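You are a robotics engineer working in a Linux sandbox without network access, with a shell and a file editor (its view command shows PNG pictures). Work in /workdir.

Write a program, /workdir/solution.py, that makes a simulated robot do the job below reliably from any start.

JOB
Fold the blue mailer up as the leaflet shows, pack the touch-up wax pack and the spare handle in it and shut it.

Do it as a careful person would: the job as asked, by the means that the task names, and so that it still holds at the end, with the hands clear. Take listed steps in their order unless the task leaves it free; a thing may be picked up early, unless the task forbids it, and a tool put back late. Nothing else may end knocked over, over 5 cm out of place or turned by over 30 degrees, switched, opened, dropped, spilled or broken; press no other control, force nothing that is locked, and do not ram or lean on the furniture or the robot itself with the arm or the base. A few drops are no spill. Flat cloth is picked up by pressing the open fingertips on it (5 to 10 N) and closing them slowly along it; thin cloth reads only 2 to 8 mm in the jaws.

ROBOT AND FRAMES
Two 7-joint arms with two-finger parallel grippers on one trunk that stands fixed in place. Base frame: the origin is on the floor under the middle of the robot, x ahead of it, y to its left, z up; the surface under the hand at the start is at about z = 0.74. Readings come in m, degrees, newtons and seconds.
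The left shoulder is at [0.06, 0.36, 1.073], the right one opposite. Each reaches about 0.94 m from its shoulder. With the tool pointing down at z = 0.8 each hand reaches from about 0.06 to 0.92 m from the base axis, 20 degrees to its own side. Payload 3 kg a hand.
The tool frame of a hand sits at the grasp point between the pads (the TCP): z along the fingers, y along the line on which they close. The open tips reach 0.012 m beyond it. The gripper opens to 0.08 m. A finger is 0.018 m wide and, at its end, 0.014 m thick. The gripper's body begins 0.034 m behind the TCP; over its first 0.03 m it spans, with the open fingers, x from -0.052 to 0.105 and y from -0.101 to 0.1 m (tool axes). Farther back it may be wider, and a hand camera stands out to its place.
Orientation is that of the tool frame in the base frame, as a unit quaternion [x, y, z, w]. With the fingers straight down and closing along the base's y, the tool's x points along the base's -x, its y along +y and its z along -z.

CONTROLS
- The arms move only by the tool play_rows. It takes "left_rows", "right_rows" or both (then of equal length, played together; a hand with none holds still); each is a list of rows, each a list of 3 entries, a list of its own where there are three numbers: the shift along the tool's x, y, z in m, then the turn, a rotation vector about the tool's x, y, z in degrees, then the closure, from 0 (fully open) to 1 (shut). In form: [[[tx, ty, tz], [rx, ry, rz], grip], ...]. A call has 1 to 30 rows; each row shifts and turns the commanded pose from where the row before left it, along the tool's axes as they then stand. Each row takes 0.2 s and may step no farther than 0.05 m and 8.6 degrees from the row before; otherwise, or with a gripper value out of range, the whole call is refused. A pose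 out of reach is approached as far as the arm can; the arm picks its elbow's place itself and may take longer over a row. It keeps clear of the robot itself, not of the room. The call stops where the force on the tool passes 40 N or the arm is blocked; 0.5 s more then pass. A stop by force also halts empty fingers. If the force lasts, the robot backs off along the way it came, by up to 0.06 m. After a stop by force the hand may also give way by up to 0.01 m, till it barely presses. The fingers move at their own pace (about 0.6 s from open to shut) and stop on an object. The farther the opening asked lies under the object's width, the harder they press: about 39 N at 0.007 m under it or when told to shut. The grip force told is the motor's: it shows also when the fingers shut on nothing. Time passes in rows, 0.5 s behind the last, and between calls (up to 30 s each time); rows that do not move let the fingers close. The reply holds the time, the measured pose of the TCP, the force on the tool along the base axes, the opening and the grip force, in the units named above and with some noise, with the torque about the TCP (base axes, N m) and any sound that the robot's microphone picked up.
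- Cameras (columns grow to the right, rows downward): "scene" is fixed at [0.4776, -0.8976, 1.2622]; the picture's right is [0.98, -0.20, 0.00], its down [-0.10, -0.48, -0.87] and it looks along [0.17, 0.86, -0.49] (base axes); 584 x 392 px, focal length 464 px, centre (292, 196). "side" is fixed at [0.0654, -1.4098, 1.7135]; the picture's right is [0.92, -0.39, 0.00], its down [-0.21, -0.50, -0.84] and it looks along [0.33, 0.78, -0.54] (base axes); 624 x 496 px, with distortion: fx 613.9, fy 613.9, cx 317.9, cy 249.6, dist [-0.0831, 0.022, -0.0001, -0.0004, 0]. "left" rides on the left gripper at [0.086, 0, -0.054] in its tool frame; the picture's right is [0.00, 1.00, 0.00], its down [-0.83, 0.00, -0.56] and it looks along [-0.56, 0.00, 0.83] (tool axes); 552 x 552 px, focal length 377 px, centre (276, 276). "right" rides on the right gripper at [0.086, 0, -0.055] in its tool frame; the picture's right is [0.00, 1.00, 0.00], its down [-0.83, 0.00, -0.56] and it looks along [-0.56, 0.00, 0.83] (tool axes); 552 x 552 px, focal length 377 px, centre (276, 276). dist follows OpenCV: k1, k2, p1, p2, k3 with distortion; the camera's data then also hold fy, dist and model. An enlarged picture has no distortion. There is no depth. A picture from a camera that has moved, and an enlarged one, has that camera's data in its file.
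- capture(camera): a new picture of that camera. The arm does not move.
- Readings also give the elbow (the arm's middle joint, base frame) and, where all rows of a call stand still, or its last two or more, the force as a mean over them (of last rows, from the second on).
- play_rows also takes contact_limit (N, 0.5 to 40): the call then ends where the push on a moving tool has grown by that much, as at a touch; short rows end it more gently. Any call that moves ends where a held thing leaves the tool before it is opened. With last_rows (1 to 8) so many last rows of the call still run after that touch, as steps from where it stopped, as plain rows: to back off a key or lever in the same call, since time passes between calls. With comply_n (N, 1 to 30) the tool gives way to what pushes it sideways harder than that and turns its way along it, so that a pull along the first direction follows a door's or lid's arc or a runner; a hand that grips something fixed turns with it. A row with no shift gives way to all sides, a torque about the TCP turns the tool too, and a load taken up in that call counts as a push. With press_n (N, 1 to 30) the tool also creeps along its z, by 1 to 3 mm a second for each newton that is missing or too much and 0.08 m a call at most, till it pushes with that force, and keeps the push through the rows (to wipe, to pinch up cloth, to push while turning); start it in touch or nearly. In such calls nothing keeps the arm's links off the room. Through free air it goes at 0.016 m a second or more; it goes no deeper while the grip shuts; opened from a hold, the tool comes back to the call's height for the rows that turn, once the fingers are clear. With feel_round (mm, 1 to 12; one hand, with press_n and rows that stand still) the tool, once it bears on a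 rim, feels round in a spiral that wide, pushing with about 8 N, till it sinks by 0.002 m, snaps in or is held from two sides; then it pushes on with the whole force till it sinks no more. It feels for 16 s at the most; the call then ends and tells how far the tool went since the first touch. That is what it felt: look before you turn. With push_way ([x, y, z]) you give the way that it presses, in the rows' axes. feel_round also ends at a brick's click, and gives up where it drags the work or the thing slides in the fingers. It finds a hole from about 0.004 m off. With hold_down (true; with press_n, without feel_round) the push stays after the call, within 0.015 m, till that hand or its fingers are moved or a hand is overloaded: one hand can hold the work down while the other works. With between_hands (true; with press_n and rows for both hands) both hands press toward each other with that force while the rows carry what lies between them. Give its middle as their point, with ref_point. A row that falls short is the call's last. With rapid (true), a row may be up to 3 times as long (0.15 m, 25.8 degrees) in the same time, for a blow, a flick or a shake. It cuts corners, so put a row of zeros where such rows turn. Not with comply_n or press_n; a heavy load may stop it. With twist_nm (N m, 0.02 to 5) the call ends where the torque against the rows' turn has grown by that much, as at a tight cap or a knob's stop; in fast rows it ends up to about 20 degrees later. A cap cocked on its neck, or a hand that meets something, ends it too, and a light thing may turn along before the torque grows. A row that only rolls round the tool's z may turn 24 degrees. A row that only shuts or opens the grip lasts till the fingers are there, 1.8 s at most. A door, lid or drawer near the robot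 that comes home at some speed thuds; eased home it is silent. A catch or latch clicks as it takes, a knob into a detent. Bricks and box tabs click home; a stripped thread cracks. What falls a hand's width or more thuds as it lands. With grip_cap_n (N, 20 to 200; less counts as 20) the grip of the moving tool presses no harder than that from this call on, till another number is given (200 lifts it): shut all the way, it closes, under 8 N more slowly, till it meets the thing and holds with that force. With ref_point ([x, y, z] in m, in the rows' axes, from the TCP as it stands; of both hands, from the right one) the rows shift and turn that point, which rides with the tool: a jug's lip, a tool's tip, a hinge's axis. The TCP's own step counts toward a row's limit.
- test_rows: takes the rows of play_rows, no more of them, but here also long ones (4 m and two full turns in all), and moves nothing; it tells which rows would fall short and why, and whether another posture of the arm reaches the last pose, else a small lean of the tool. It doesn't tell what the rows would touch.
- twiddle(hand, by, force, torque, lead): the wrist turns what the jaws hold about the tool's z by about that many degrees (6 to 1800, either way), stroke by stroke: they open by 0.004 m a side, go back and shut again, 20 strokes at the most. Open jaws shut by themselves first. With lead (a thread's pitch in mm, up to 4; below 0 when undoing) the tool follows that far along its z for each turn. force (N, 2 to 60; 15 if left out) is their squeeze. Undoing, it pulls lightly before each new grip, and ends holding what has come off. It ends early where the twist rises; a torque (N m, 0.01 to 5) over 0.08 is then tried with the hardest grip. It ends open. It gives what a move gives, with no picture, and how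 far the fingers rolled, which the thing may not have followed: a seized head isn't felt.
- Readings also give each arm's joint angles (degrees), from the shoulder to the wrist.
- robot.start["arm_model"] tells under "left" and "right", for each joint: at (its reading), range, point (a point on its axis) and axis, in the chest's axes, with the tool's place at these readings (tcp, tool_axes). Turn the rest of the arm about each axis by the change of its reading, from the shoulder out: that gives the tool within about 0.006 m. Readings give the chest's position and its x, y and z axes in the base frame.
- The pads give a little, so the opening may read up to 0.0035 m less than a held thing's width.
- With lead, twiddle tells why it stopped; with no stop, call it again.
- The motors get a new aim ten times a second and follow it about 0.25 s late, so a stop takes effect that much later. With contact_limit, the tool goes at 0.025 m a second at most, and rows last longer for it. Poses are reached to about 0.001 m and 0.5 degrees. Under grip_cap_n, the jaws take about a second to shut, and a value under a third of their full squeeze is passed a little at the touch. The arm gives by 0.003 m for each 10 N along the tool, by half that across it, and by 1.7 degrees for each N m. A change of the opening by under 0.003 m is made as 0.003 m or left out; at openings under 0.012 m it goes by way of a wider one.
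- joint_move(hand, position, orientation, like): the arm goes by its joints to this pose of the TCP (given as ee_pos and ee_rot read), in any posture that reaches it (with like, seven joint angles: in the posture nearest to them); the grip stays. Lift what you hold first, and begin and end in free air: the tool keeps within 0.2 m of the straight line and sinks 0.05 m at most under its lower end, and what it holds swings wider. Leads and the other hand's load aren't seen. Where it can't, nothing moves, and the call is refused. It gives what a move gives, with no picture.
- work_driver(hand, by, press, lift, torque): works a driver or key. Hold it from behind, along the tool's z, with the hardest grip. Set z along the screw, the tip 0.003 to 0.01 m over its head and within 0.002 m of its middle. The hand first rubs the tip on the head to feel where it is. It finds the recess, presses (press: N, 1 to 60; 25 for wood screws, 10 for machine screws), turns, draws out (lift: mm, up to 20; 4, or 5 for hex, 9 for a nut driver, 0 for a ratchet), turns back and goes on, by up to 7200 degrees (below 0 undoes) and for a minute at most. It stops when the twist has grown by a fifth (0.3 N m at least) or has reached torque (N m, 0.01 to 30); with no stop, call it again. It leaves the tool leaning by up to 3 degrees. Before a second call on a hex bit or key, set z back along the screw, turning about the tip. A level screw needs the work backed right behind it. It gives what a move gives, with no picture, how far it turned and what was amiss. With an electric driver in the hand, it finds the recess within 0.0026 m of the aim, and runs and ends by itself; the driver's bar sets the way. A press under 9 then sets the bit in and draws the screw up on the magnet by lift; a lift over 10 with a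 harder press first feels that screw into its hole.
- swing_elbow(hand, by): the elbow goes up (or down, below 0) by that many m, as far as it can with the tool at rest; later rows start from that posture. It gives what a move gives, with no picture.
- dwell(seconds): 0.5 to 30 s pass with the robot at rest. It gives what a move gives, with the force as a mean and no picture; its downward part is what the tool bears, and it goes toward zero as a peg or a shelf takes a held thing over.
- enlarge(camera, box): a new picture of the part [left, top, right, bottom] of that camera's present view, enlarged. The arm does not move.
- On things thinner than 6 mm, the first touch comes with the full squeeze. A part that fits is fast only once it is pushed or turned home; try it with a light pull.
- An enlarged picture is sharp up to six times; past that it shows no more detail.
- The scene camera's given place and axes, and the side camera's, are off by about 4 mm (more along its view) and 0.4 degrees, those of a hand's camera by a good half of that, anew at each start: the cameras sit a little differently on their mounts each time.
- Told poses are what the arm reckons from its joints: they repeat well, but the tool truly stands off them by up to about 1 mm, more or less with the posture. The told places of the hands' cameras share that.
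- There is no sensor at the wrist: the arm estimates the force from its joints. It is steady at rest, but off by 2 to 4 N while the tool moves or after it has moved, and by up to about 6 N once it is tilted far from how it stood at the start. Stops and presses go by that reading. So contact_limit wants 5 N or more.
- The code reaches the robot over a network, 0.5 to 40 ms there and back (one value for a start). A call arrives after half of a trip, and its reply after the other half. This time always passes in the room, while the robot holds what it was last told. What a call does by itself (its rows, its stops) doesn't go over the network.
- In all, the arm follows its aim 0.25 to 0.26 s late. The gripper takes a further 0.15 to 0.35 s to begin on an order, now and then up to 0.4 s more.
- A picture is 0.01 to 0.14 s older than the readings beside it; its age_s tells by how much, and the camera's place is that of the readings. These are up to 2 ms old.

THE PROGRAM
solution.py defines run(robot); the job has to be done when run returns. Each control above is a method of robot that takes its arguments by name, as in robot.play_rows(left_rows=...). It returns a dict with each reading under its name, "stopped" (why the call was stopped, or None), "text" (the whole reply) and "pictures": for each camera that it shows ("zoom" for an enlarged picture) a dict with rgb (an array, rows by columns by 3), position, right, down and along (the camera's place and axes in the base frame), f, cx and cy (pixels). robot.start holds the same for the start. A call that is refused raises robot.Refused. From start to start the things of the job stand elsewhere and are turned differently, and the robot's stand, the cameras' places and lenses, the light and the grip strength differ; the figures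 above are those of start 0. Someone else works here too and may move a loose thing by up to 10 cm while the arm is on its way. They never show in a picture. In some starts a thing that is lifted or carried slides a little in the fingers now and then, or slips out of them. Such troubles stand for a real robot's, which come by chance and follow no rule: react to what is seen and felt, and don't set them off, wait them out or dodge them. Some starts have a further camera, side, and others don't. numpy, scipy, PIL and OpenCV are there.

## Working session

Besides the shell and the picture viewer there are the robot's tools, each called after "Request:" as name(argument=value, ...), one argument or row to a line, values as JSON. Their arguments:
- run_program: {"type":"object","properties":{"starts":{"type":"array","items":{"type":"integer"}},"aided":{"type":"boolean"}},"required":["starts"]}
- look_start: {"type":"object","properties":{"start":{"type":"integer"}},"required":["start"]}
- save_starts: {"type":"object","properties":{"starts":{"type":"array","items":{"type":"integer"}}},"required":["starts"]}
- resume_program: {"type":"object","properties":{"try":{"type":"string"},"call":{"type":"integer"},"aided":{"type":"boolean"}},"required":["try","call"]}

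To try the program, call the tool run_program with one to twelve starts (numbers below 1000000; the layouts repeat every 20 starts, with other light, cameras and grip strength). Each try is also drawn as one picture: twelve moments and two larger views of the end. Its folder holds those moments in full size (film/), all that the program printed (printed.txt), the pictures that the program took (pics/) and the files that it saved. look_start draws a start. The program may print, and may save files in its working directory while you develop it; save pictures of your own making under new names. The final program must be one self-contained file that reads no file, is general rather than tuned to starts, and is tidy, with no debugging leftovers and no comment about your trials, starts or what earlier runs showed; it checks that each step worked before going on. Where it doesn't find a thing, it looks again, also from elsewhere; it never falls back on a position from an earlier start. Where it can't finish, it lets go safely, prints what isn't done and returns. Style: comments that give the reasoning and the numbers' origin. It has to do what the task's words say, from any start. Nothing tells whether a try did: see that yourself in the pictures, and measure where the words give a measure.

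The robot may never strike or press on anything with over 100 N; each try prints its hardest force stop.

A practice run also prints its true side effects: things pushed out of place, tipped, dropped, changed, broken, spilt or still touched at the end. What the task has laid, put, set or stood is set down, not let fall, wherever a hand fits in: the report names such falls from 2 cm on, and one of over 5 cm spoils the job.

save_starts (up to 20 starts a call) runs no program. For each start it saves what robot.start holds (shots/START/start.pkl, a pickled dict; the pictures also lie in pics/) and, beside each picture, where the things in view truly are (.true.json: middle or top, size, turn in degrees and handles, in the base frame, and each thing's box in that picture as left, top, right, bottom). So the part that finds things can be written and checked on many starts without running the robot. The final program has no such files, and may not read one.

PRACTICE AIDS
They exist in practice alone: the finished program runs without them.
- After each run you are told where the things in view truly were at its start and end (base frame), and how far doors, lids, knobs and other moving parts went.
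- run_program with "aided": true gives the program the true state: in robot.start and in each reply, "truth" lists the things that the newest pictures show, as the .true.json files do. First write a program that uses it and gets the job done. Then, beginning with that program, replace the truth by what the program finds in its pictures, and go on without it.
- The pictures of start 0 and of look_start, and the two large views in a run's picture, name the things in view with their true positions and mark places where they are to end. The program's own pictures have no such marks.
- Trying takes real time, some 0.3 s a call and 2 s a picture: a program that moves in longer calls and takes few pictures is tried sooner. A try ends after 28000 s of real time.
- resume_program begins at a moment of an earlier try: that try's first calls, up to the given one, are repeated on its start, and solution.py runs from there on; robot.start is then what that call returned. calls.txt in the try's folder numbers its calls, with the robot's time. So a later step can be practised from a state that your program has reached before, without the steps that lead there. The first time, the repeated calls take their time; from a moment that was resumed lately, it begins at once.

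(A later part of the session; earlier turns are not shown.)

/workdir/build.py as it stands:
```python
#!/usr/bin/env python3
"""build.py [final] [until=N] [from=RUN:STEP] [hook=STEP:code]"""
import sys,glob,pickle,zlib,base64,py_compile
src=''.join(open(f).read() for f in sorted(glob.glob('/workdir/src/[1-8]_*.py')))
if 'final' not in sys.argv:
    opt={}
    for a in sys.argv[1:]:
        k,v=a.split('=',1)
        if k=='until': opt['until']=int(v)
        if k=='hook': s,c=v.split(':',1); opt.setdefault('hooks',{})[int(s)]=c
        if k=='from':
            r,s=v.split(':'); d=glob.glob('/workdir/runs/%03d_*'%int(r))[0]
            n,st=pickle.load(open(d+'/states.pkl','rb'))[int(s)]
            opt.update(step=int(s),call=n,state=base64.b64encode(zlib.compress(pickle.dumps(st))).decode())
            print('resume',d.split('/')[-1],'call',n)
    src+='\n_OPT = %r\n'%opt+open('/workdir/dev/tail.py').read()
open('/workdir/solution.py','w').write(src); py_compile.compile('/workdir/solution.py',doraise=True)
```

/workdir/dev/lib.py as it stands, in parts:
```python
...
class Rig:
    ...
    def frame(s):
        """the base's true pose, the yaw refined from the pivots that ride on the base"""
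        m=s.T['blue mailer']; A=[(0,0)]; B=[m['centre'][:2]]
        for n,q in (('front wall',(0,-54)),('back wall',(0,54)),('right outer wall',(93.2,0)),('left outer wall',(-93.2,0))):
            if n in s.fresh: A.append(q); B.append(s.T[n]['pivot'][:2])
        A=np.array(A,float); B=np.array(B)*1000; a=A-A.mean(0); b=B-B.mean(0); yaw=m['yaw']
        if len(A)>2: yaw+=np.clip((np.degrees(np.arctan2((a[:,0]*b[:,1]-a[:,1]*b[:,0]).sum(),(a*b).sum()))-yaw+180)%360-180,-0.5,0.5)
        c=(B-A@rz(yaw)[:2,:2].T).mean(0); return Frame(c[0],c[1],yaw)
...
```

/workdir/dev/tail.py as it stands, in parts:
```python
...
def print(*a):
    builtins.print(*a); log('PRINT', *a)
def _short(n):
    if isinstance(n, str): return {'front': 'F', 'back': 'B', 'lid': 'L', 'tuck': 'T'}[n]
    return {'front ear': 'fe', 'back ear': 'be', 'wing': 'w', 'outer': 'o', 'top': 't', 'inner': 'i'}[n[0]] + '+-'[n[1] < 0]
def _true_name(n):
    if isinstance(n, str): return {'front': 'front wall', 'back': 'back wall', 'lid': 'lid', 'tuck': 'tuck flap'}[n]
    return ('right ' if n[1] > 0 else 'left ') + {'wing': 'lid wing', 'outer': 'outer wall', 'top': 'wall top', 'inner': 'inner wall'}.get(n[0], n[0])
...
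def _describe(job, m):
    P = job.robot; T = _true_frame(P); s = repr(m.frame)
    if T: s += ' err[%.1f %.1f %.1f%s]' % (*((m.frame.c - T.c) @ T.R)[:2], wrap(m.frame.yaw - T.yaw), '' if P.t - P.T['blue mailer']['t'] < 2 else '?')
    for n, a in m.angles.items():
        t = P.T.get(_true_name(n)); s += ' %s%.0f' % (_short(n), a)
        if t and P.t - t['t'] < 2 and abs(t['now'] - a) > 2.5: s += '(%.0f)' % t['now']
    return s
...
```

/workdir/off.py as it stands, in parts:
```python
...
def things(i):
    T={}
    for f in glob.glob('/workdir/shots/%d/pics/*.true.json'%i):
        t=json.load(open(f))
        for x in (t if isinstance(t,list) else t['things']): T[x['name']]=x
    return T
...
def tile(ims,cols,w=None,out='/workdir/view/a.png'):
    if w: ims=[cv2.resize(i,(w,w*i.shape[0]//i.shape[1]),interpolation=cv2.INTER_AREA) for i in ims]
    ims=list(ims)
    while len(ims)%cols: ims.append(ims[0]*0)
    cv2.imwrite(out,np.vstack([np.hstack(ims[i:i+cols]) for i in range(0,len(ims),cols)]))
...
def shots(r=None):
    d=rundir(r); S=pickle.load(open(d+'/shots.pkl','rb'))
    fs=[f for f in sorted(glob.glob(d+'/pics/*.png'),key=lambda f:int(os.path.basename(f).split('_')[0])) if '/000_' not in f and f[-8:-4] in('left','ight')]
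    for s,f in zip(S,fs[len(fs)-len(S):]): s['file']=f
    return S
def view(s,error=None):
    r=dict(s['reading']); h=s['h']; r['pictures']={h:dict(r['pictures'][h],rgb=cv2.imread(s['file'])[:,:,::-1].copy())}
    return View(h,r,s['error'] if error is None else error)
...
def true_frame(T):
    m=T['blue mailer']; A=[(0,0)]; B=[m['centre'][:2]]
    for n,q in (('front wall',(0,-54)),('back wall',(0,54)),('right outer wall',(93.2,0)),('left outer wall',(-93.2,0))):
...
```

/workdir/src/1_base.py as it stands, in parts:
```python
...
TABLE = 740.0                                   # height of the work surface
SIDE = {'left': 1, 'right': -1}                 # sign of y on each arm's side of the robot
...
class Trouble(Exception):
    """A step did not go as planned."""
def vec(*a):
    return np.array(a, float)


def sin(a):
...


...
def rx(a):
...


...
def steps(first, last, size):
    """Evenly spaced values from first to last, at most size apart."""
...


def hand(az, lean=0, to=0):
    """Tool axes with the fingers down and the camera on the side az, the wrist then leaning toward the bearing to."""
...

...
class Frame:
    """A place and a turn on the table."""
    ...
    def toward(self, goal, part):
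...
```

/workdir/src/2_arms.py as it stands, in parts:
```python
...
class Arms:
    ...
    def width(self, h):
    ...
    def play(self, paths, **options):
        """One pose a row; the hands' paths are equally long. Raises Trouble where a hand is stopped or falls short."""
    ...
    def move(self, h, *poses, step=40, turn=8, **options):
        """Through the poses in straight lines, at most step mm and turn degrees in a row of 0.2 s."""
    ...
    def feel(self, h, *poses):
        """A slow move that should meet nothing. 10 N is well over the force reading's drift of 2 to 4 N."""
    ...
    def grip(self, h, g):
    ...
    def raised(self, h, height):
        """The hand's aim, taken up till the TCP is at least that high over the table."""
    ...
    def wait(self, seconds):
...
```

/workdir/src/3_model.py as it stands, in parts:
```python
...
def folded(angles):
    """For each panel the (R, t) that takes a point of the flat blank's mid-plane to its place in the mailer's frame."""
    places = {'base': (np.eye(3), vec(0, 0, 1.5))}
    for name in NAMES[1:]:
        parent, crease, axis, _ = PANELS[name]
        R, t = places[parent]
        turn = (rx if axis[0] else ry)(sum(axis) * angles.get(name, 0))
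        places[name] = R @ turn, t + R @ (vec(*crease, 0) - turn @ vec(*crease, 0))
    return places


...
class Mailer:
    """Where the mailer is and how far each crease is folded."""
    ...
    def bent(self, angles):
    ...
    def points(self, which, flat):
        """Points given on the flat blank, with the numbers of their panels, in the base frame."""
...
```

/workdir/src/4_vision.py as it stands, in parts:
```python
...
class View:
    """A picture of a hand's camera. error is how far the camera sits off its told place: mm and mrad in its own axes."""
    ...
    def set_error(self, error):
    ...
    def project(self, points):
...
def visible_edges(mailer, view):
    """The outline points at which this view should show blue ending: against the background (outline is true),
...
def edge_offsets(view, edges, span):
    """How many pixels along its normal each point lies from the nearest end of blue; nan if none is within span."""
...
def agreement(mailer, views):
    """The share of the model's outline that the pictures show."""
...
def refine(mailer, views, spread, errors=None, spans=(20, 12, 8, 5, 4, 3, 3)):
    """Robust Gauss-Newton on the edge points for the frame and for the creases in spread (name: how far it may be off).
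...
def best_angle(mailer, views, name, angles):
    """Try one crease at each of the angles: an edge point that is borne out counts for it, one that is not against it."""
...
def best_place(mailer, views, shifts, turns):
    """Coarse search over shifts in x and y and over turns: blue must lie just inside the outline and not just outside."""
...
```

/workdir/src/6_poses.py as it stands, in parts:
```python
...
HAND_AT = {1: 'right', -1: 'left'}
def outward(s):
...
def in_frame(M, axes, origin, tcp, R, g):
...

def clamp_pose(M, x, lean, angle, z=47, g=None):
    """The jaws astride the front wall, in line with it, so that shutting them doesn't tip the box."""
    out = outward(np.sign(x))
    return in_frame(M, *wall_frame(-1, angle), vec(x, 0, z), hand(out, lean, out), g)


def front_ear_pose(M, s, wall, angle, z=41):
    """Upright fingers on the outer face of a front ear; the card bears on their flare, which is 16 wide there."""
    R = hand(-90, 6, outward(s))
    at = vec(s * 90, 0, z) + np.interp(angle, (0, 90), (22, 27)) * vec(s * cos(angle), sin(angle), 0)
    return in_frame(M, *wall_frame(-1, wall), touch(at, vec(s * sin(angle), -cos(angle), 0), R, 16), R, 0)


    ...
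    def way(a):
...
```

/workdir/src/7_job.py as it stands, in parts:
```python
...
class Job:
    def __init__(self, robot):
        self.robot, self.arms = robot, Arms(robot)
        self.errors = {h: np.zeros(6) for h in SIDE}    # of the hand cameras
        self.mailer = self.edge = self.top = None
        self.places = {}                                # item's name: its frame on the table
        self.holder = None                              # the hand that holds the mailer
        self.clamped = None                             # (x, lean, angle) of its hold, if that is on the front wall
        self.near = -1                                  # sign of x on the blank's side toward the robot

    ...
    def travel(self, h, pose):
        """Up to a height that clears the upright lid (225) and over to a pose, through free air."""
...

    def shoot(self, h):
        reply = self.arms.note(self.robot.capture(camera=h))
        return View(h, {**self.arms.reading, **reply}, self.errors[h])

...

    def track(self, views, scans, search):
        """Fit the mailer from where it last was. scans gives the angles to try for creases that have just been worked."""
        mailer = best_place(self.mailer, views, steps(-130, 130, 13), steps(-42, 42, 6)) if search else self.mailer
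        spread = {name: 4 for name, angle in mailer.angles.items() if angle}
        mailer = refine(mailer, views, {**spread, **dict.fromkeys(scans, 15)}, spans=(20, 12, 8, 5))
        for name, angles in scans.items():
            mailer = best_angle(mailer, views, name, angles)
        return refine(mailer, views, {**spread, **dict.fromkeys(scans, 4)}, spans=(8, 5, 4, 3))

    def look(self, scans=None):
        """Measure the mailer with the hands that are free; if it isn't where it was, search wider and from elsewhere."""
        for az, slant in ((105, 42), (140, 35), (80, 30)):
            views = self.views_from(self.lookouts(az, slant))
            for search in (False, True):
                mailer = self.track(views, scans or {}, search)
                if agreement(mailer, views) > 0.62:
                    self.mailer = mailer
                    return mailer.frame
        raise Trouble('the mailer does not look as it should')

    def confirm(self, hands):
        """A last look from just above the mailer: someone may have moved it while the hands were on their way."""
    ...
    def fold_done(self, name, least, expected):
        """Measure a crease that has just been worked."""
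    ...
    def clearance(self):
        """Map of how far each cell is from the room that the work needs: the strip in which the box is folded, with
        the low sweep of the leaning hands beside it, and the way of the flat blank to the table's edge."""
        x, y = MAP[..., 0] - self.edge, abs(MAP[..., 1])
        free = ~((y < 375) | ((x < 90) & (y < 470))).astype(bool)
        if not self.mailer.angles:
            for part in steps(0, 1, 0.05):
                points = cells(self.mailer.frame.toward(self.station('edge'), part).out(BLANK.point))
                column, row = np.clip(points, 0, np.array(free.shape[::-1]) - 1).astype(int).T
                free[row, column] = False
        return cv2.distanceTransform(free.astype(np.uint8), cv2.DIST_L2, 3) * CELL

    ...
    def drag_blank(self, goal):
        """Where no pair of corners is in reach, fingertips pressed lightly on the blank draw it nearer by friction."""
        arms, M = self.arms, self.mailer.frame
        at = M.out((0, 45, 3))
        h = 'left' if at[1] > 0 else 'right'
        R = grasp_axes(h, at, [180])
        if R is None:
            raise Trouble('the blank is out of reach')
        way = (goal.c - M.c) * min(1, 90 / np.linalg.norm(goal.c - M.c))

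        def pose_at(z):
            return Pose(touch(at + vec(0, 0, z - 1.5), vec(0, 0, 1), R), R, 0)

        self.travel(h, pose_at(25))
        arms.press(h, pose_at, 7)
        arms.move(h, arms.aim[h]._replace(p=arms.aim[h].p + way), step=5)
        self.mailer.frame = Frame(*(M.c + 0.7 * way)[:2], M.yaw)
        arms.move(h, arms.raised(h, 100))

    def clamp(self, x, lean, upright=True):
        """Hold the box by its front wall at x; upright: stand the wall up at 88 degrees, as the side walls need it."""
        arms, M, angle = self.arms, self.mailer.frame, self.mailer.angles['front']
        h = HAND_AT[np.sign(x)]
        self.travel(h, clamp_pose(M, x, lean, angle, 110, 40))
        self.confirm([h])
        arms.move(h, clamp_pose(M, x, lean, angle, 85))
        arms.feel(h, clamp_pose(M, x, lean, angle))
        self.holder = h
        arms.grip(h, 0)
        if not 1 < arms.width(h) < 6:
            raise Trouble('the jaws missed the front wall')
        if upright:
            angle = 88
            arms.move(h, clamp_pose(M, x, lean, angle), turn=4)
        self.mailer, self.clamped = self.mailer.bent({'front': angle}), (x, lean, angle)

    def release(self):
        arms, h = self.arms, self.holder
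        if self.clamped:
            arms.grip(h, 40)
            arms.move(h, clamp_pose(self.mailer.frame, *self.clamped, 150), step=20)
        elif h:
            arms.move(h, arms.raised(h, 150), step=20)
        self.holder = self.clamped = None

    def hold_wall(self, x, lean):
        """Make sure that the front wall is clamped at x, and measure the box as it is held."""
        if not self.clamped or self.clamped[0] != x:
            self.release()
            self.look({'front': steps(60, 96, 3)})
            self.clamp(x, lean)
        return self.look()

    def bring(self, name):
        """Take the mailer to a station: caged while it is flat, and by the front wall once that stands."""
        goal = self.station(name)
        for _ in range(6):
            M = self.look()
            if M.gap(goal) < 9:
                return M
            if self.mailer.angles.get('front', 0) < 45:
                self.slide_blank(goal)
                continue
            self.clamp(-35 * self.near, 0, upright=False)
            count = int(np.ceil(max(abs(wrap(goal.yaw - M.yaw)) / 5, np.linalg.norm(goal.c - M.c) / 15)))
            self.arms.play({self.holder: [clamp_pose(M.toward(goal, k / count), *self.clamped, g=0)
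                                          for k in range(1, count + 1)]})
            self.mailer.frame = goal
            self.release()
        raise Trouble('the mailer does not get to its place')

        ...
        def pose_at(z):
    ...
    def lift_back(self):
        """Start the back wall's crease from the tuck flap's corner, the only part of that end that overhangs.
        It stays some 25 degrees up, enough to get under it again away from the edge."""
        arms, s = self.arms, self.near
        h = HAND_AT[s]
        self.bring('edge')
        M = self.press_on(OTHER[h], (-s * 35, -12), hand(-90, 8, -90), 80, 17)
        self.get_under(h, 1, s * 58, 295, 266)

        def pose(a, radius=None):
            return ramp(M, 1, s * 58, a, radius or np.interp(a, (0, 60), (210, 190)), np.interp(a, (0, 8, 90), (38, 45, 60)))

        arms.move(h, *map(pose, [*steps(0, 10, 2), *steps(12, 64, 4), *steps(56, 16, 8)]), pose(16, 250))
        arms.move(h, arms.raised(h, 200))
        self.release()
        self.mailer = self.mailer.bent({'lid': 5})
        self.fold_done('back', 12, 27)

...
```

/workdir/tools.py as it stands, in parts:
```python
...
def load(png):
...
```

View /workdir/view/a.png

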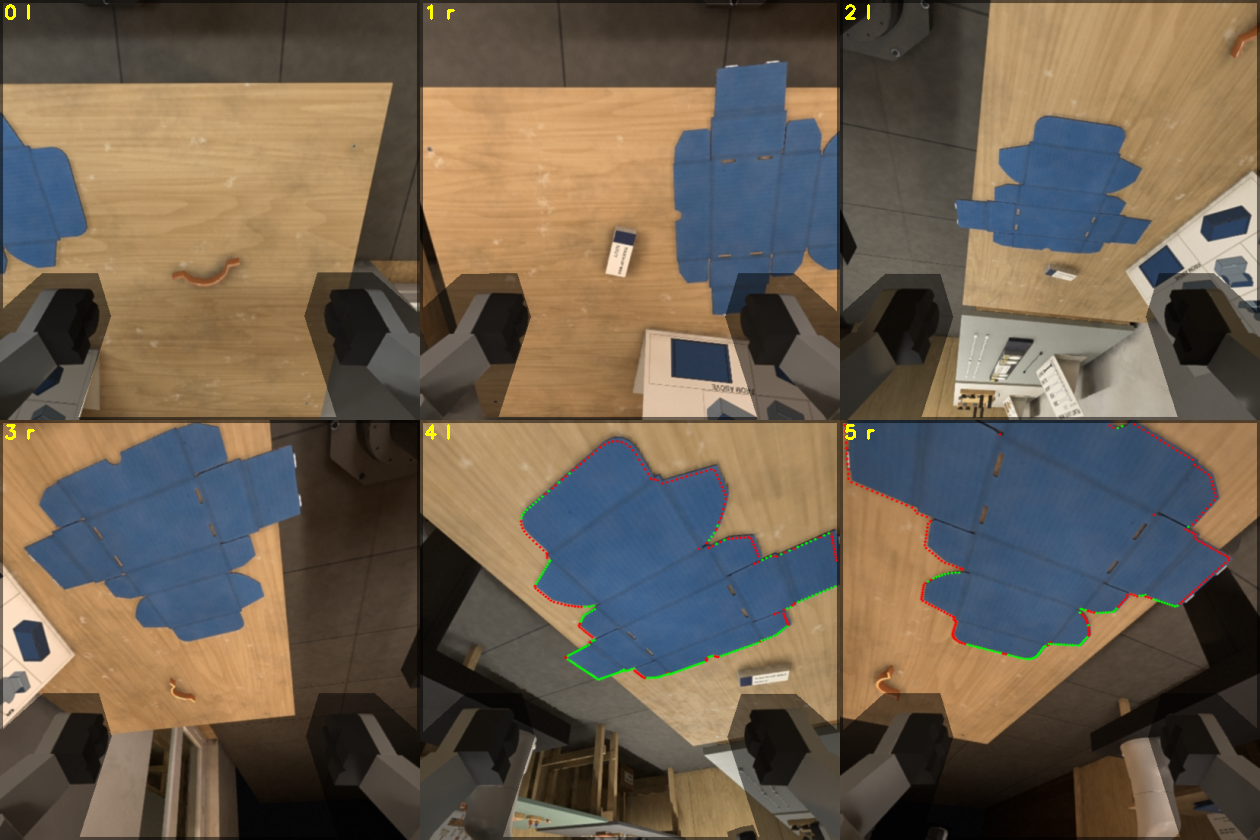

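```bash
cd /workdir && python3 -c "
from off import *
A=[];B=[]
for i in list(range(20))+list(range(100,120)):
    st=pickle.load(open('shots/%d/start.pkl'%i,'rb'))
    T={k.replace('blue mailer ',''):dict(v,t=0) for k,v in things(i).items()}
    t=true_frame(T)
    for h in SIDE:
        v=View(h,st,np.zeros(6)); m=Mailer(t,{})
        n=len(visible_edges(m,v).panel)
        if n<120: continue
        m=refine(m,[v],{},spans=(12,8,5,4,3,3))
        if agreement(m,[v])>0.7: A.append(((m.frame.c-t.c)@t.R)[:2]); B.append((m.frame.c-t.c)[:2])
A=np.array(A);B=np.array(B); np.set_printoptions(precision=2)
print(len(A),A.mean(0),A.std(0)/len(A)**.5,B.mean(0),B.std(0))
# true pivots in the true frame
P={}
for i in range(20):
    T={k.replace('blue mailer ',''):dict(v,t=0) for k,v in things(i).items()}; t=true_frame(T)
    for n in T:
        if 'pivot' in T[n]: P.setdefault(n,[]).append(np.r_[((np.array(T[n]['pivot'])*1000-t.c)@t.R)[:2],((np.array(T[n]['centre'])*1000-t.c)@t.R)[:2]])
for n in P: print(n,len(P[n]),np.mean(P[n],0))
"
```

```text
59 [-0.11 -0.04] [0.29 0.31] [-1.44  0.07] [2.13 2.04]
left front ear 13 [ -89.76  -85.29 -113.6   -83.19]
left inner wall 12 [-161.12   -0.09 -190.94    0.03]
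left wall top 14 [-154.3    -0.1  -157.9    -0.19]
left outer wall 15 [ -93.21    0.01 -124.02   -0.12]
front wall 15 [  0.02 -53.87  -0.15 -84.24]
right back ear 17 [ 89.74  85.25 113.62  83.  ]
right inner wall 11 [161.05   0.02 191.08   0.  ]
right wall top 12 [154.38  -0.01 157.87   0.01]
right lid wing 15 [ 82.05 165.93 104.41 167.79]
right outer wall 14 [ 93.2    0.02 124.05   0.03]
left back ear 17 [ -89.99   85.23 -113.8    82.98]
right front ear 15 [ 90.06 -85.12 113.66 -83.14]
lid 14 [  0.04 114.94  -0.11 167.39]
tuck flap 11 [ -0.09 219.67  -0.09 246.62]
back wall 15 [-0.01 53.89 -0.07 84.62]
left lid wing 13 [ -82.04  165.74 -104.48  167.65]
```

```bash
cd /workdir && cat > /tmp/cal.py <<'EOF'
from off import *
from scipy.optimize import least_squares
np.set_printoptions(precision=2)
S=shots(42); ks=[0,1,2,3,4,5,20,21]; t=true_frame(S[3]['truth']); E={S[k]['h']:S[k]['error'] for k in (20,21)}
V=[view(S[k],E[S[k]['h']]) for k in ks]
m=refine(Mailer(t,{}),V,{},spans=(8,5,4,3))
D=[]
for v in V:
    e=visible_edges(m,v); o=edge_offsets(v,e,3); ok=abs(o)<1.5
    D.append((e.panel[ok],e.flat[ok],e.normal[ok],(e.pixel*e.normal).sum(1)[ok]+o[ok])); print(v.hand,ok.sum(),'%.2f %.2f'%(o[ok].mean(),o[ok].std()),end=' | ')
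print()
def res(x,fix,use,extra):
    f=t if fix else Frame(t.c[0]+x[0],t.c[1]+x[1],t.yaw+x[2]); f.c[2]=TABLE+(x[17] if 'z' in extra else 0); r=[]
    for i in use:
        v=V[i]; p,fl,n,d=D[i]; j=v.hand=='right'; v.set_error(x[3+6*j:9+6*j])
        P=v.project(Mailer(f,{}).points(p,fl))
        if 'f' in extra: P=(P-v.centre)*(1+x[18+j]/1000)+v.centre
        r.append(((P*n).sum(1)-d+(x[15+j] if 'b' in extra else 0))/2)
    return np.r_[np.concatenate(r),x[3:15]/np.tile([2.3]*3+[4]*3,2),x[:3]/40,x[15:]/3]
for use in (range(6),range(8),[0,2,4,6],[1,3,5,7]):
  for extra in ('','b','bz','bzf'):
    for fix in (0,1):
        r=least_squares(res,np.zeros(20),args=(fix,use,extra)); print(list(use),extra,fix,'%.1f'%r.cost,r.x)
EOF
PYTHONPATH=. python3 /tmp/cal.py
```

```text
Traceback (most recent call last):
  File "/tmp/cal.py", line 1, in <module>
    from off import *
  File "/workdir/off.py", line 3, in <module>
    for f in sorted(glob.glob('/workdir/src/[1-8]_*.py')): exec(compile(open(f).read(),f,'exec'))
                                                           ~~~~^^^^^^^^^^^^^^^^^^^^^^^^^^^^^^^^^^
  File "/workdir/src/1_base.py", line 14, in <module>
    import cv2
ModuleNotFoundError: No module named 'cv2'
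```

```bash
cd /workdir && mkdir -p x && mv /tmp/cal.py x/ && cat > r <<'EOF'
#!/bin/bash
cd /workdir; PYTHONPATH=$PYTHONPATH:/workdir python3 "$@"
EOF
chmod +x r; ./r x/cal.py
```

```text
left 98 0.21 0.42 | right 207 -0.11 0.45 | left 329 0.04 0.37 | right 333 -0.06 0.48 | left 314 0.16 0.35 | right 273 -0.07 0.49 | left 39 -0.50 0.69 | right 33 1.02 0.39 | 
[0, 1, 2, 3, 4, 5]  0 39.1 [ 0.19  2.13  0.05 -0.75  2.62  3.81  0.74  2.52  0.77 -1.66  0.08 -0.88 -1.37  0.74  4.49  0.    0.    0.    0.    0.  ]
[0, 1, 2, 3, 4, 5]  1 125.3 [ 0.    0.    0.    1.84  4.42  4.29 -0.09  7.94 -0.37  0.74 -2.15 -1.82  0.49  6.76  3.32  0.    0.    0.    0.    0.  ]
[0, 1, 2, 3, 4, 5] b 0 36.9 [ 0.03  1.86 -0.01 -0.47  2.74  3.62  0.92  3.14  0.18 -1.18 -0.1  -0.54 -1.69  1.7   3.93  0.14 -0.19  0.    0.    0.  ]
[0, 1, 2, 3, 4, 5] b 1 102.5 [ 0.    0.    0.    1.42  4.02  3.51  0.94  6.84 -0.55  0.77 -2.18 -0.78 -0.23  6.49  3.39  0.42 -0.47  0.    0.    0.  ]
[0, 1, 2, 3, 4, 5] bz 0 35.5 [-0.26  1.91 -0.03 -0.66  1.94  4.73  0.4   3.11  0.3  -0.94 -0.94  0.55 -2.03  1.97  3.35  0.08 -0.21 -1.4   0.    0.  ]
[0, 1, 2, 3, 4, 5] bz 1 99.8 [ 0.    0.    0.    1.37  4.92  2.6   1.22  6.86 -1.13  0.75 -1.02 -1.57 -0.63  6.23  3.94  0.43 -0.53  1.45  0.    0.  ]
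[0, 1, 2, 3, 4, 5] bzf 0 34.5 [-0.26  2.01 -0.02 -0.76  1.88  4.27  0.41  2.97  0.38 -1.02 -0.89  1.38 -2.01  1.77  3.51  0.05 -0.18 -1.41  1.36 -2.32]
[0, 1, 2, 3, 4, 5] bzf 1 97.2 [ 0.    0.    0.    1.24  4.89  4.    1.18  6.54 -1.13  0.72 -0.95 -2.33 -0.74  6.15  3.92  0.46 -0.54  1.48 -3.89  2.13]
[0, 1, 2, 3, 4, 5, 6, 7]  0 43.9 [ 0.16  2.12  0.05 -0.47  2.07  3.87  1.76  3.05  0.62 -2.36  0.51 -0.81 -2.31 -0.55  4.    0.    0.    0.    0.    0.  ]
[0, 1, 2, 3, 4, 5, 6, 7]  1 140.6 [ 0.    0.    0.    0.33  4.41  4.25 -0.02  5.42 -1.38 -0.93 -1.23 -1.73 -1.43  3.67  2.42  0.    0.    0.    0.    0.  ]
[0, 1, 2, 3, 4, 5, 6, 7] b 0 41.8 [ 0.03  1.91  0.   -0.32  2.26  3.7   1.73  3.41  0.23 -2.06  0.52 -0.53 -2.86  0.02  3.59  0.14 -0.16  0.    0.    0.  ]
[0, 1, 2, 3, 4, 5, 6, 7] b 1 117.8 [ 0.    0.    0.    0.36  4.14  3.54  0.72  5.08 -1.09 -1.02 -1.06 -0.89 -2.39  3.2   2.41  0.44 -0.4   0.    0.    0.  ]
[0, 1, 2, 3, 4, 5, 6, 7] bz 0 40.8 [-0.19  1.98 -0.01 -0.54  1.67  4.55  1.26  3.26  0.36 -1.82  0.1   0.32 -3.55  0.27  3.34  0.09 -0.17 -1.08  0.    0.  ]
[0, 1, 2, 3, 4, 5, 6, 7] bz 1 113.8 [ 0.    0.    0.    0.36  4.96  2.51  1.41  5.17 -1.77 -1.05 -0.19 -1.85 -1.95  2.95  2.94  0.46 -0.46  1.64  0.    0.  ]
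[0, 1, 2, 3, 4, 5, 6, 7] bzf 0 39.6 [-0.19  2.09  0.   -0.57  1.56  4.06  1.23  3.24  0.55 -1.81  0.05  1.18 -3.36  0.23  3.52  0.05 -0.13 -1.17  1.68 -2.4 ]
[0, 1, 2, 3, 4, 5, 6, 7] bzf 1 110.5 [ 0.    0.    0.    0.21  4.83  3.81  1.58  4.79 -1.86 -1.12 -0.11 -2.58 -2.14  2.77  2.9   0.51 -0.48  1.65 -3.88  2.24]
[0, 2, 4, 6]  0 16.6 [-0.28  2.14 -0.08 -0.35  2.19  3.94  1.5   3.74 -0.38  0.    0.    0.    0.    0.    0.    0.    0.    0.    0.    0.  ]
[0, 2, 4, 6]  1 58.0 [ 0.    0.    0.    0.33  4.41  4.25 -0.02  5.42 -1.38  0.    0.    0.    0.    0.    0.    0.    0.    0.    0.    0.  ]
[0, 2, 4, 6] b 0 16.1 [-0.1   2.04 -0.06 -0.18  2.23  3.7   1.61  3.75 -0.09  0.    0.    0.    0.    0.    0.    0.11  0.    0.    0.    0.  ]
[0, 2, 4, 6] b 1 44.7 [ 0.    0.    0.    0.36  4.14  3.54  0.72  5.08 -1.09  0.    0.    0.    0.    0.    0.    0.44  0.    0.    0.    0.  ]
[0, 2, 4, 6] bz 0 16.0 [-0.1   2.04 -0.03 -0.33  1.79  4.25  1.35  3.47  0.33 -0.   -0.    0.   -0.    0.    0.    0.09  0.   -0.79  0.    0.  ]
[0, 2, 4, 6] bz 1 39.8 [ 0.    0.    0.    0.38  2.48  5.64 -0.71  4.88  0.29 -0.   -0.   -0.   -0.   -0.    0.    0.41  0.   -3.35  0.    0.  ]
[0, 2, 4, 6] bzf 0 15.5 [-0.15  2.17 -0.02 -0.42  1.62  3.82  1.29  3.42  0.51 -0.    0.    0.   -0.   -0.    0.    0.04 -0.   -0.98  1.84  0.  ]
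[0, 2, 4, 6] bzf 1 38.5 [ 0.    0.    0.    0.27  2.48  6.51 -0.5   4.6   0.14 -0.    0.    0.   -0.    0.    0.    0.45  0.   -3.13 -2.93  0.  ]
[1, 3, 5, 7]  0 25.7 [ 0.2   2.1   0.1  -0.   -0.   -0.    0.   -0.    0.   -2.46  0.36 -0.82 -2.05 -0.84  4.39  0.    0.    0.    0.    0.  ]
[1, 3, 5, 7]  1 82.6 [ 0.    0.    0.    0.    0.    0.    0.    0.    0.   -0.93 -1.23 -1.73 -1.43  3.67  2.42  0.    0.    0.    0.    0.  ]
[1, 3, 5, 7] b 0 24.5 [-0.01  1.99  0.08  0.    0.   -0.   -0.   -0.    0.   -2.17  0.43 -0.41 -2.69 -0.55  4.3   0.   -0.18  0.    0.    0.  ]
[1, 3, 5, 7] b 1 73.1 [ 0.    0.    0.    0.    0.    0.    0.    0.    0.   -1.02 -1.06 -0.89 -2.39  3.2   2.41  0.   -0.4   0.    0.    0.  ]
[1, 3, 5, 7] bz 0 24.4 [-0.12  2.03  0.06 -0.   -0.    0.    0.   -0.    0.   -2.04  0.26 -0.   -3.06 -0.39  4.11 -0.   -0.18 -0.52  0.    0.  ]
[1, 3, 5, 7] bz 1 59.4 [ 0.    0.    0.    0.    0.    0.    0.    0.    0.   -1.07  0.79 -2.92 -1.45  2.66  3.53  0.   -0.53  3.47  0.    0.  ]
[1, 3, 5, 7] bzf 0 23.6 [-0.09  2.11  0.07 -0.   -0.    0.   -0.    0.   -0.   -2.05  0.23  0.72 -2.83 -0.39  4.23  0.   -0.15 -0.52  0.   -2.25]
[1, 3, 5, 7] bzf 1 58.9 [ 0.    0.    0.    0.    0.    0.    0.    0.    0.   -1.13  0.81 -3.46 -1.63  2.53  3.47 -0.   -0.54  3.4   0.    1.8 ]
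```

```bash
cd /workdir && python3 - <<'EOF'
import re
def sub(f,a,b,n=1):
    s=open(f).read(); assert s.count(a)>=1,(f,a); assert n==0 or s.count(a)==n,(f,a,s.count(a)); open(f,'w').write(s.replace(a,b))
open('/workdir/ed.py','w').write('''def sub(f,a,b,n=1):
    f='/workdir/src/'+[x for x in __import__('os').listdir('/workdir/src') if x.startswith(str(f)+'_')][0] if isinstance(f,int) else f
    s=open(f).read(); assert s.count(a)>=1,('missing',f,a); assert n==0 or s.count(a)==n,('count',f,a,s.count(a)); open(f,'w').write(s.replace(a,b))
def between(f,a,b,new):
    f='/workdir/src/'+[x for x in __import__('os').listdir('/workdir/src') if x.startswith(str(f)+'_')][0]
    s=open(f).read(); assert s.count(a)==1,('count',a,s.count(a)); i=s.index(a); j=s.index(b,i+len(a)) if b else len(s); open(f,'w').write(s[:i]+new+s[j:])
''')
from ed import *
sub(3,'''    """For each panel the (R, t) that takes a point of the flat blank's mid-plane to its place in the mailer's frame."""
    places = {'base': (np.eye(3), vec(0, 0, 1.5))}
''','''    """For each panel the (R, t) that takes a point of the flat blank's mid-plane to its place in the mailer's frame.
    The base's own angle is how far it is tipped up about its back crease."""
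    tip = rx(-angles.get('base', 0))
    places = {'base': (tip, vec(0, 54, 1.5) - tip @ vec(0, 54, 0))}
''')
between(6,'def clamp_pose(','def front_ear_pose','''def clamp_pose(mailer, x, lean, z=47, g=None):
    """The jaws astride the front wall, in line with it, so that shutting them doesn't tip the box."""
    out = outward(np.sign(x))
    R, t = folded(mailer.angles)['front']
    return in_frame(mailer.frame, R @ rx(90), R @ vec(0, -54, 0) + t, vec(x, 0, z), hand(out, lean, out), g)


''')
between(7,'    def track(','    def look(','''    def track(self, views, scans, search):
        """Fit the mailer from where it last was. scans gives the angles to try for creases that have just been worked."""
        fits = []
        # While the back wall is only just begun, the lid can outweigh the rest: it lies down and tips the base up.
        back = self.mailer.angles.get('back', 0)
        for tip in (0, back) if 5 < back < 50 and not self.holder else (0,):
            mailer = self.mailer.bent({'base': tip})
            if search:
                mailer = best_place(mailer, views, steps(-130, 130, 13), steps(-42, 42, 6))
            spread = {name: 4 for name, angle in mailer.angles.items() if angle}
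            mailer = refine(mailer, views, {**spread, **dict.fromkeys(scans, 15)}, spans=(20, 12, 8, 5))
            for name, angles in scans.items():
                mailer = best_angle(mailer, views, name, angles)
            fits.append(refine(mailer, views, {**spread, **dict.fromkeys(scans, 4)}, spans=(8, 5, 4, 3)))
        return max(fits, key=lambda mailer: agreement(mailer, views))

''')
between(7,'    def clamp(','    def hold_wall(','''    def clamp(self, x, lean, upright=True):
        """Hold the box by its front wall at x; upright: stand the wall up at 88 degrees, as the side walls need it."""
        arms, h = self.arms, HAND_AT[np.sign(x)]
        self.travel(h, clamp_pose(self.mailer, x, lean, 110, 40))
        self.confirm([h])
        arms.move(h, clamp_pose(self.mailer, x, lean, 85))
        arms.feel(h, clamp_pose(self.mailer, x, lean))
        self.holder, self.clamped = h, (x, lean)
        arms.grip(h, 0)
        if not 1 < arms.width(h) < 6:
            raise Trouble('the jaws missed the front wall')
        if upright:
            self.mailer = self.mailer.bent({'front': 88})
            arms.move(h, clamp_pose(self.mailer, x, lean), turn=4)

    def release(self):
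        arms, h = self.arms, self.holder
        if self.clamped:
            arms.grip(h, 40)
            arms.move(h, clamp_pose(self.mailer, *self.clamped, 150), step=20)
        elif h:
            arms.move(h, arms.raised(h, 150), step=20)
        self.holder = self.clamped = None

''')
sub(7,'''            self.arms.play({self.holder: [clamp_pose(M.toward(goal, k / count), *self.clamped, g=0)
                                          for k in range(1, count + 1)]})
            self.mailer.frame = goal
''','''            way = [Mailer(M.toward(goal, k / count), self.mailer.angles) for k in range(1, count + 1)]
            self.arms.play({self.holder: [clamp_pose(mailer, *self.clamped, g=0) for mailer in way]})
            self.mailer = way[-1]
''')
sub(7,"self.travel(h, pose_at(25))\n        self.holder = h","self.travel(h, pose_at(25 + 100 * sin(self.mailer.angles['base'])))\n        self.holder = h")
sub(7,"# (x, lean, angle) of its hold","# (x, lean) of its hold")
sub(7,'''        self.release()
        self.mailer = self.mailer.bent({'lid': 5})
        self.fold_done('back', 12, 27)
''','''        self.mailer = self.mailer.bent({'lid': 3})
        self.fold_done('back', 12, 20)
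        self.release()
''')
sub(7,"It stays some 25 degrees up","It stays some 20 degrees up")
sub(7,"        if not self.mailer.angles:\n","        if not any(self.mailer.angles.values()):\n")
sub(7,"    def shoot(self, h):\n","    def shoot(self, h):\n        self.arms.wait(0.5)         # a picture is up to 0.14 s older than its readings, so let the arm come to rest\n")
sub('dev/tail.py',"return {'front': 'F',","return {'base': 'tip', 'front': 'F',")
sub('dev/tail.py',"return {'front': 'front wall',","return {'base': '', 'front': 'front wall',")
sub('dev/tail.py',"        t = P.T.get(_true_name(n));","        if n == 'base' and not a: continue\n        t = P.T.get(_true_name(n));")
EOF
./build.py from=42:4
```

```text
resume 042_start19 call 104
```

Request:
resume_program(
  try="042_start19",
  call=104,
  aided=true,
)

```text
start 19: the program ran to its end; ended at 562 s after 233 calls; force stops 0; side effects: none; picture: runs/044_start19/film.png
truly, at the start (base frame, m): blue mailer middle [0.681, -0.153, 0.741], turned 5.0 degrees; touch-up wax pack middle [0.759, -0.361, 0.749], turned -13.0 degrees; blue mailer inside top [0.681, -0.149, 0.743], turned 5.0 degrees; spare handle middle [0.811, 0.333, 0.749], turned 105.0 degrees; blue mailer tuck flap middle [0.658, 0.093, 0.741], turned to -0.0 degrees (shut 90.0, open 0.0); blue mailer lid middle [0.665, 0.014, 0.741], turned to -0.0 degrees (shut 90.0, open 0.0); blue mailer left front ear middle [0.576, -0.246, 0.741], turned to -0.0 degrees (shut 90.0, open 0.0); blue mailer right lid wing middle [0.769, 0.024, 0.741], turned to 0.0 degrees (shut 90.0, open 0.0); blue mailer left lid wing middle [0.561, 0.004, 0.741], turned to 0.0 degrees (shut 90.0, open 0.0); blue mailer left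 wall top middle [0.524, -0.168, 0.741], turned to -0.0 degrees (shut 90.0, open 0.0); blue mailer left inner wall middle [0.491, -0.171, 0.741], turned to -0.0 degrees (shut 90.0, open 0.0); blue mailer front wall middle [0.689, -0.237, 0.741], turned to 0.0 degrees (shut 90.0, open 0.0); blue mailer left outer wall middle [0.558, -0.164, 0.741], turned to -0.0 degrees (shut 90.0, open 0.0); blue mailer back wall middle [0.673, -0.068, 0.741], turned to -0.0 degrees (shut 90.0, open 0.0); blue mailer right back ear middle [0.786, -0.059, 0.741], turned to 0.0 degrees (shut 90.0, open 0.0); blue mailer left back ear middle [0.56, -0.081, 0.741], turned to 0.0 degrees (shut 90.0, open 0.0)
truly, at the end (base frame, m): blue mailer middle [0.648, 0.003, 0.741], turned -92.0 degrees; touch-up wax pack middle [0.782, -0.438, 0.749], turned -2.0 degrees; blue mailer inside top [0.652, 0.003, 0.743], turned -92.0 degrees; spare handle middle [0.785, 0.412, 0.749], turned -177.0 degrees; blue mailer tuck flap middle [0.776, -0.001, 0.92], turned to 1.1 degrees (shut 90.0, open 0.0); blue mailer left front ear middle [0.613, 0.095, 0.776], turned to 87.1 degrees (shut 90.0, open 0.0); blue mailer left lid wing middle [0.757, 0.102, 0.843], turned to -23.3 degrees (shut 90.0, open 0.0); blue mailer lid middle [0.745, 0.0, 0.846], turned to -0.7 degrees (shut 90.0, open 0.0); blue mailer left back ear middle [0.694, 0.093, 0.777], turned to 87.0 degrees (shut 90.0, open 0.0); blue mailer front wall middle [0.587, 0.005, 0.771], turned to 75.9 degrees (shut 90.0, open 0.0); blue mailer left outer wall middle [0.652, 0.127, 0.742], turned to 0.5 degrees (shut 90.0, open 0.0); blue mailer right lid wing middle [0.743, -0.104, 0.846], turned to -1.3 degrees (shut 90.0, open 0.0);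 blue mailer left wall top middle [0.653, 0.161, 0.742], turned to 1.1 degrees (shut 90.0, open 0.0); blue mailer back wall middle [0.714, 0.001, 0.77], turned to 67.8 degrees (shut 90.0, open 0.0); blue mailer left inner wall middle [0.654, 0.194, 0.743], turned to 0.4 degrees (shut 90.0, open 0.0); blue mailer right front ear middle [0.584, -0.109, 0.77], turned to -0.0 degrees (shut 90.0, open 0.0)
truly, parts that move: blue mailer tuck flap turns from 90 (shut) to 0 (open) degrees: -0 at the start, -0 to 1.4 on the way, 1.1 at the end; blue mailer lid turns from 90 (shut) to 0 (open) degrees: -0 at the start, -3.7 to 10.8 on the way, -0.7 at the end; blue mailer left front ear turns from 90 (shut) to 0 (open) degrees: -0 at the start, -0 to 154.3 on the way, 87.1 at the end; blue mailer right lid wing turns from 90 (shut) to 0 (open) degrees: 0 at the start, -1.3 to 0.1 on the way, -1.3 at the end; blue mailer left lid wing turns from 90 (shut) to 0 (open) degrees: 0 at the start, -46.5 to 0 on the way, -23.3 at the end; blue mailer left wall top turns from 90 (shut) to 0 (open) degrees: -0 at the start, -0.1 to 1.3 on the way, 1.1 at the end; blue mailer left inner wall turns from 90 (shut) to 0 (open) degrees: -0 at the start, -0 to 0.4 on the way, 0.4 at the end; blue mailer front wall turns from 90 (shut) to 0 (open) degrees: 0 at the start, 0 to 91.1 on the way, 75.9 at the end
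folding the left back ear: it stands at 28 degrees only
folding the right front ear: the right hand fell short of its aim
folding the right front ear: the right hand fell short of its aim
folding the right front ear: the right hand fell short of its aim
Not done: folding the right front ear, folding the right back ear, raising the right side wall, rolling the right side wall in, raising the left side wall, rolling the left side wall in, folding the left wing, folding the right wing, folding the tuck flap, packing the wax pack, packing the handle, shutting the lid
```

```bash
cd /workdir && ./L - 120
```

```text
/workdir/runs/044_start19
== 4 starting the back wall  #104 t=182 peak=1
  v0,1 0.93 0s (527.5 -56.4 3.1) err[-0.4 1.6 0.0] F75
  v2 0.94 0s (527.6 -56.6 3.1) err[-0.3 1.5 -0.0] F73(76)
  v3 0.93 0s (527.7 -55.6 2.9) err[-0.6 2.5 -0.0] F73(76) L1 B20
== 5 folding the back wall  #129 t=224 peak=19
  v4,5 0.94 0s (528.3 -55.4 3.1) err[0.0 -0.4 0.1] F74 tip19 L1 B19
  v7,8 0.95 0s (669.9 -98.8 10.1) err[0.1 -0.8 0.3] F73 tip19 L1 B19
  v9 0.95 0s (670.2 -99.8 10.1) err[0.4 1.1 0.2] F74 L1 B18
  v10,11 0.19 0s (675.8 -108.1 9.0) err[-2.0 23.0 5.9] F75 L-1 B90(76) be+-11 be--10(-1)
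  v10,11 0.76 1s (678.6 -128.5 2.8) err[-0.2 2.5 -0.3] F74 L3 B76 be+-0 be-0
== 6 turning the box to the robot  #180 t=315 peak=22
  v12,13 0.76 0s (678.5 -128.6 2.8) err[-0.4 2.4 -0.3] F74 L3 B76 be+1 be-1
  v15,16 0.82 0s (637.9 1.5 -89.8) err[-1.5 -0.1 0.2] F74 L1 B73 be+-1 be--1
== 7 folding the left front ear  #203 t=346 peak=3
  v17,18 0.82 0s (637.9 1.5 -89.8) err[-1.5 -0.1 0.2] F74 L1 B73 be+-1 be--1
  v20 0.80 0s (636.1 -0.7 -90.0) err[1.1 -1.7 -0.3] F89 L4(1) B69(72) be+-1 be-0
  v21 0.80 0s (636.4 -1.7 -90.1) err[2.1 -1.4 -0.5] F88 L5(1) B66(71) be+-0 be-2(-1) fe-84(87)
== 8 folding the left back ear  #224 t=380 peak=2
  v22 0.80 0s (636.2 -2.0 -90.2) err[2.4 -1.6 -0.5] F89 L5(1) B66(71) be+1 be-2(-1) fe-84(87)
  STOP #232 stopped in row 7 (left hand): the held thing left the tool; the commanded pose is now the  [ 0.1 -0.4 -1.1] [ 2.1  0.9 -0.7]
  v23 0.82 0s (636.3 -3.3 -90.1) err[2.7 -1.5 -0.5] F89 L5(-1) B67(73) be+2(-1) be-28(25) fe-83(87)
PRINT folding the left back ear: it stands at 28 degrees only
  v24,25 0.81 0s (639.9 -0.3 -88.6) err[-1.6 0.9 0.4] F76 L0 B71 be+0 be-26 fe-88
  v27 0.80 0s (638.1 -3.3 -88.9) err[2.5 -1.7 -0.4] F89 L5(-1) B66(72) be+2(-1) be-27 fe-84(87)
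  v28 0.80 0s (637.8 -2.5 -89.0) err[1.6 -1.8 -0.6] F89 L5(-1) B61(67) be+2(-1) be-84(87) fe-85
== 9 folding the right front ear  #268 t=473 peak=36
  v29,30 0.79 0s (640.0 0.2 -88.3) err[-1.2 0.1 -0.3] F76 L1 B66 be+0 be-88 fe-88
  v32 0.81 0s (641.8 2.6 -88.2) err[-2.9 0.9 0.0] F88 L1 B66 be+-0 be-88 fe-88
  #287 right hand out of reach, approached as far as the arm can: row 13 (row 13: the arm would meet the other arm; short by 0.011 m and 0.0 degrees)
PRINT folding the right front ear: the right hand fell short of its aim
  v33,34 0.79 0s (643.3 2.4 -89.4) err[-1.4 0.4 -0.4] F76 L1 B66 be+0 be-88 fe-88
  v36 0.79 0s (644.2 4.0 -89.1) err[-3.5 0.3 0.3] F88 L1 B65 be+-0 be-88 fe-88
  #308 right hand out of reach, approached as far as the arm can: row 13 (row 13: the arm would meet the other arm; short by 0.011 m and 0.0 degrees)
PRINT folding the right front ear: the right hand fell short of its aim
  v37,38 0.79 0s (646.9 3.3 -90.8) err[-1.3 0.8 0.2] F76 L1 B66 be+0 be-88 fe-89
  v40 0.81 0s (645.6 3.8 -90.2) err[-2.2 -0.6 0.6] F89 L1 B66 be+0 be-88 fe-89
  #331 right hand out of reach, approached as far as the arm can: row 13 (row 13: the arm would meet the other arm; short by 0.016 m and 0.0 degrees)
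PRINT folding the right front ear: the right hand fell short of its aim
PRINT Not done: folding the right front ear, folding the right back ear, raising the right side wall, rolling the right side wall in, raising the left side wall, rolling the left side wall in, folding the left wing, folding the ri
END #337 t=562 peak=3 cpu=5
```

```bash
cd /workdir && ./v.py - 3 552 17 18 20 22 28 32; grep -n "def back_wall" -A24 runs/033_start19/solution.py | cut -c1-220; head -24 runs/033_start19/log.txt | cut -c1-200; grep -n "def run" -A14 runs/033_start19/solution.py | cut -c1-200
```

```text
209:def back_wall(G,M):
210-    st=lambda t: print(t,G.F('left')@M.R,G.F('right')@M.R,G.ang('back wall','lid','tuck flap','left outer wall','left back ear'),G.frame(),G.T['blue mailer']['tilt'],G.q('left'))
211-    G.go('right',M.pose((-60,-120,200),hand(-90)),M.pose((-195,0,160),hand(180))+(66,))
212-    press(G,'right',M,(-195,0,3),hand(180),66,force=20)
213-    x=-35; A=lambda a,r=None: ramp(M,54,1,x,a,r or np.interp(a,(20,60),(203,190)),np.interp(a,(8,90),(45,60)))+(0,)
214-    G.free('left',M.pose((x,330,150),hand(-90,40,90))+(0,),A(16,250)); G.go('left',A(16),step=20); st('under')
215-    G.go('left',*[A(a) for a in np.arange(20,90,4)]); st(88)
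216-    x=-12; B=lambda a: ramp(M,54,1,x,a,np.interp(a,(100,150),(54,51)),np.interp(a,(95,150),(62,38)))
217-    G.go('left',B(88),step=20); st('slid')
218-    G.go('left',*[B(a) for a in np.arange(94,135,6)]); st(130)
219-    for a in (140,148,154,160):
220-        G.go('left',B(a),step=1.5); G.wait(1); st(a); print(M.inv(G.meas('left')[0])-M.inv(G.cmd['left'][0]))
221-    G.wait(4); st('held')
222-    G.go('left',*[B(a) for a in np.arange(154,94,-5)],ramp(M,54,1,x,80,50,70),M.pose((x,110,55),hand(-90,70,90))); st('free')
223-    G.go('left',M.pose((x,190,150),hand(-90,50,90))); G.go('right',G.up('right',150))
224-def wall_frame(sy,a):
225-    """axes and origin of the front (sy=-1) or back wall at angle a, in the mailer's frame; upright they are the mailer's own"""
226-    return rx(sy*(a-90)),V(0,sy*54,1.5)
227-def clamp_pose(M,k,z=47):
228-    x,lean,a=k; out=90-90*np.sign(x); W,o=wall_frame(-1,a)
229-    return M.pose(o+W@V(x,0,z),W@hand(out,lean,out),(0,0,0))
230-def state(G): return G.frame(),G.T['blue mailer']['tilt'],G.ang('front wall','back wall','lid')
231-def clamp(G,h,M,x,lean,to=None):
232-    k=(x,lean,G.T.get('front wall',{'now':76})['now'])
233-    G.free(h,clamp_pose(M,k,150)+(40,),clamp_pose(M,k,85)); G.go(h,clamp_pose(M,k),step=8); G.grip(h,0)
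  drift right [ 0.8 -1.   0.4]
press 8.5 [-7.2 -3.6 20.5] 1.0 [33, 30, -5, 133, 8, 16, 11]
  drift left [-1.3 -0.9  0.7]
under [ 1.1 -0.8 -1.8] [-7.5 -1.6 20.5] bw=18 l=3 tf=1 low=-0 lbe=0 (706.0 -99.9 9.4) 0 [-12, 38, 26, 118, 70, 30, 44]
88 [-0.6 -0.5 -1.7] [-7.2 -2.5 20.8] bw=78 l=13 tf=1 low=-0 lbe=0 (706.3 -101.0 9.2) 0 [-2, 36, 35, 105, 76, 30, 56]
slid [-0.6  1.6 -1.6] [-7.  -2.2 21.1] bw=83 l=4 tf=1 low=0 lbe=0 (706.5 -101.9 8.8) 0 [0, 57, 32, 92, 79, 29, 42]
130 [ 0.3  2.5 -1.6] [-4.3 -0.9 18.9] bw=125 l=4 tf=1? low=-0 lbe=0 (707.4 -103.6 8.2) 0 [16, 56, 20, 86, 63, 24, 68]
140 [-1.7  2.5 -0.9] [-4.8 -2.  19.6] bw=135 l=4 tf=1 low=0 lbe=-1 (707.3 -104.0 8.0) 0 [21, 56, 16, 84, 58, 24, 76]
[ 0.2  1.4 -0.5]
148 [0.  4.7 0.7] [-2.6 -2.7 18.9] bw=139 l=4 tf=1 low=0 lbe=-6 (709.1 -109.0 6.8) 0 [25, 56, 11, 82, 54, 26, 83]
[1.4 2.1 0.5]
154 [-0.3  4.2  6. ] [-2.  -3.  18.6] bw=142 l=4 tf=1 low=0 lbe=-13 (709.6 -110.3 6.7) 0 [26, 57, 10, 81, 52, 26, 85]
[1.7 1.5 2.7]
160 [-2.9  6.2 10.5] [-1.6 -2.9 18.3] bw=146 l=4 tf=1? low=0 lbe=-21 (709.6 -110.6 6.5) 0 [26, 58, 10, 80, 52, 26, 85]
[1.6 2.2 5.6]
held [-2.1  4.8  9.2] [-1.7 -2.7 18.4] bw=147 l=4 tf=1? low=0 lbe=-25 (709.6 -110.6 6.5) 0 [26, 58, 10, 80, 52, 26, 85]
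free [ 0.7 -1.8 -1.3] [-2.4 -2.9 19. ] bw=87 l=4 tf=1 low=0 lbe=-10 (709.4 -109.6 6.6) 0 [-11, 57, 36, 99, 82, 37, 32]
  drift left [ 1.   0.5 -0.7]
(708.6 -109.0 6.8) 0 fw=76 bw=87 l=4
(708.6 -109.0 6.8) 0 fw=76 bw=87 l=4
clamp 0.0029 [0.1 0.3 0.2] (708.6 -108.2 6.8) 0 fw=76 bw=86 l=4
carried (640.0 0.0 -90.0) (639.8 0.6 -89.6) 0 fw=75 bw=84 l=4 [0.9 0.7 1.6] [63, 39, -27, 120, 27, 14, -73]
let go (639.9 0.5 -89.8) 0 fw=75 bw=84 l=4
  drift right [-0.5  0.8  1.4]
309:def run(robot):
310-    G=Rig(robot); G.cap('side'); M=G.frame()
311-    back_wall(G,M); G.home('left',180); G.cap('side'); M=G.frame(); print(*state(G))
312-    G.go('right',M.pose((-120,-170,180),hand(-90)),M.pose((35,-120,180),hand(0))); print(*state(G))
313-    E=Frame(640,0,-90)
314-    k=clamp(G,'right',M,35,0); carry(G,'right',M,E,k); unclamp(G,'right',E,k); G.cap('side'); M=G.frame()
315-    k=clamp(G,'right',M,62,25,88); M=G.frame(); ears(G,M,-1); unclamp(G,'right',M,k); G.home('right',-180); M=G.look()
316-    k=clamp(G,'left',M,-62,25,88); M=G.frame(); ears(G,M,1); M=G.look()
317-    side_wall(G,M,1,k); G.home('right',-180)
```

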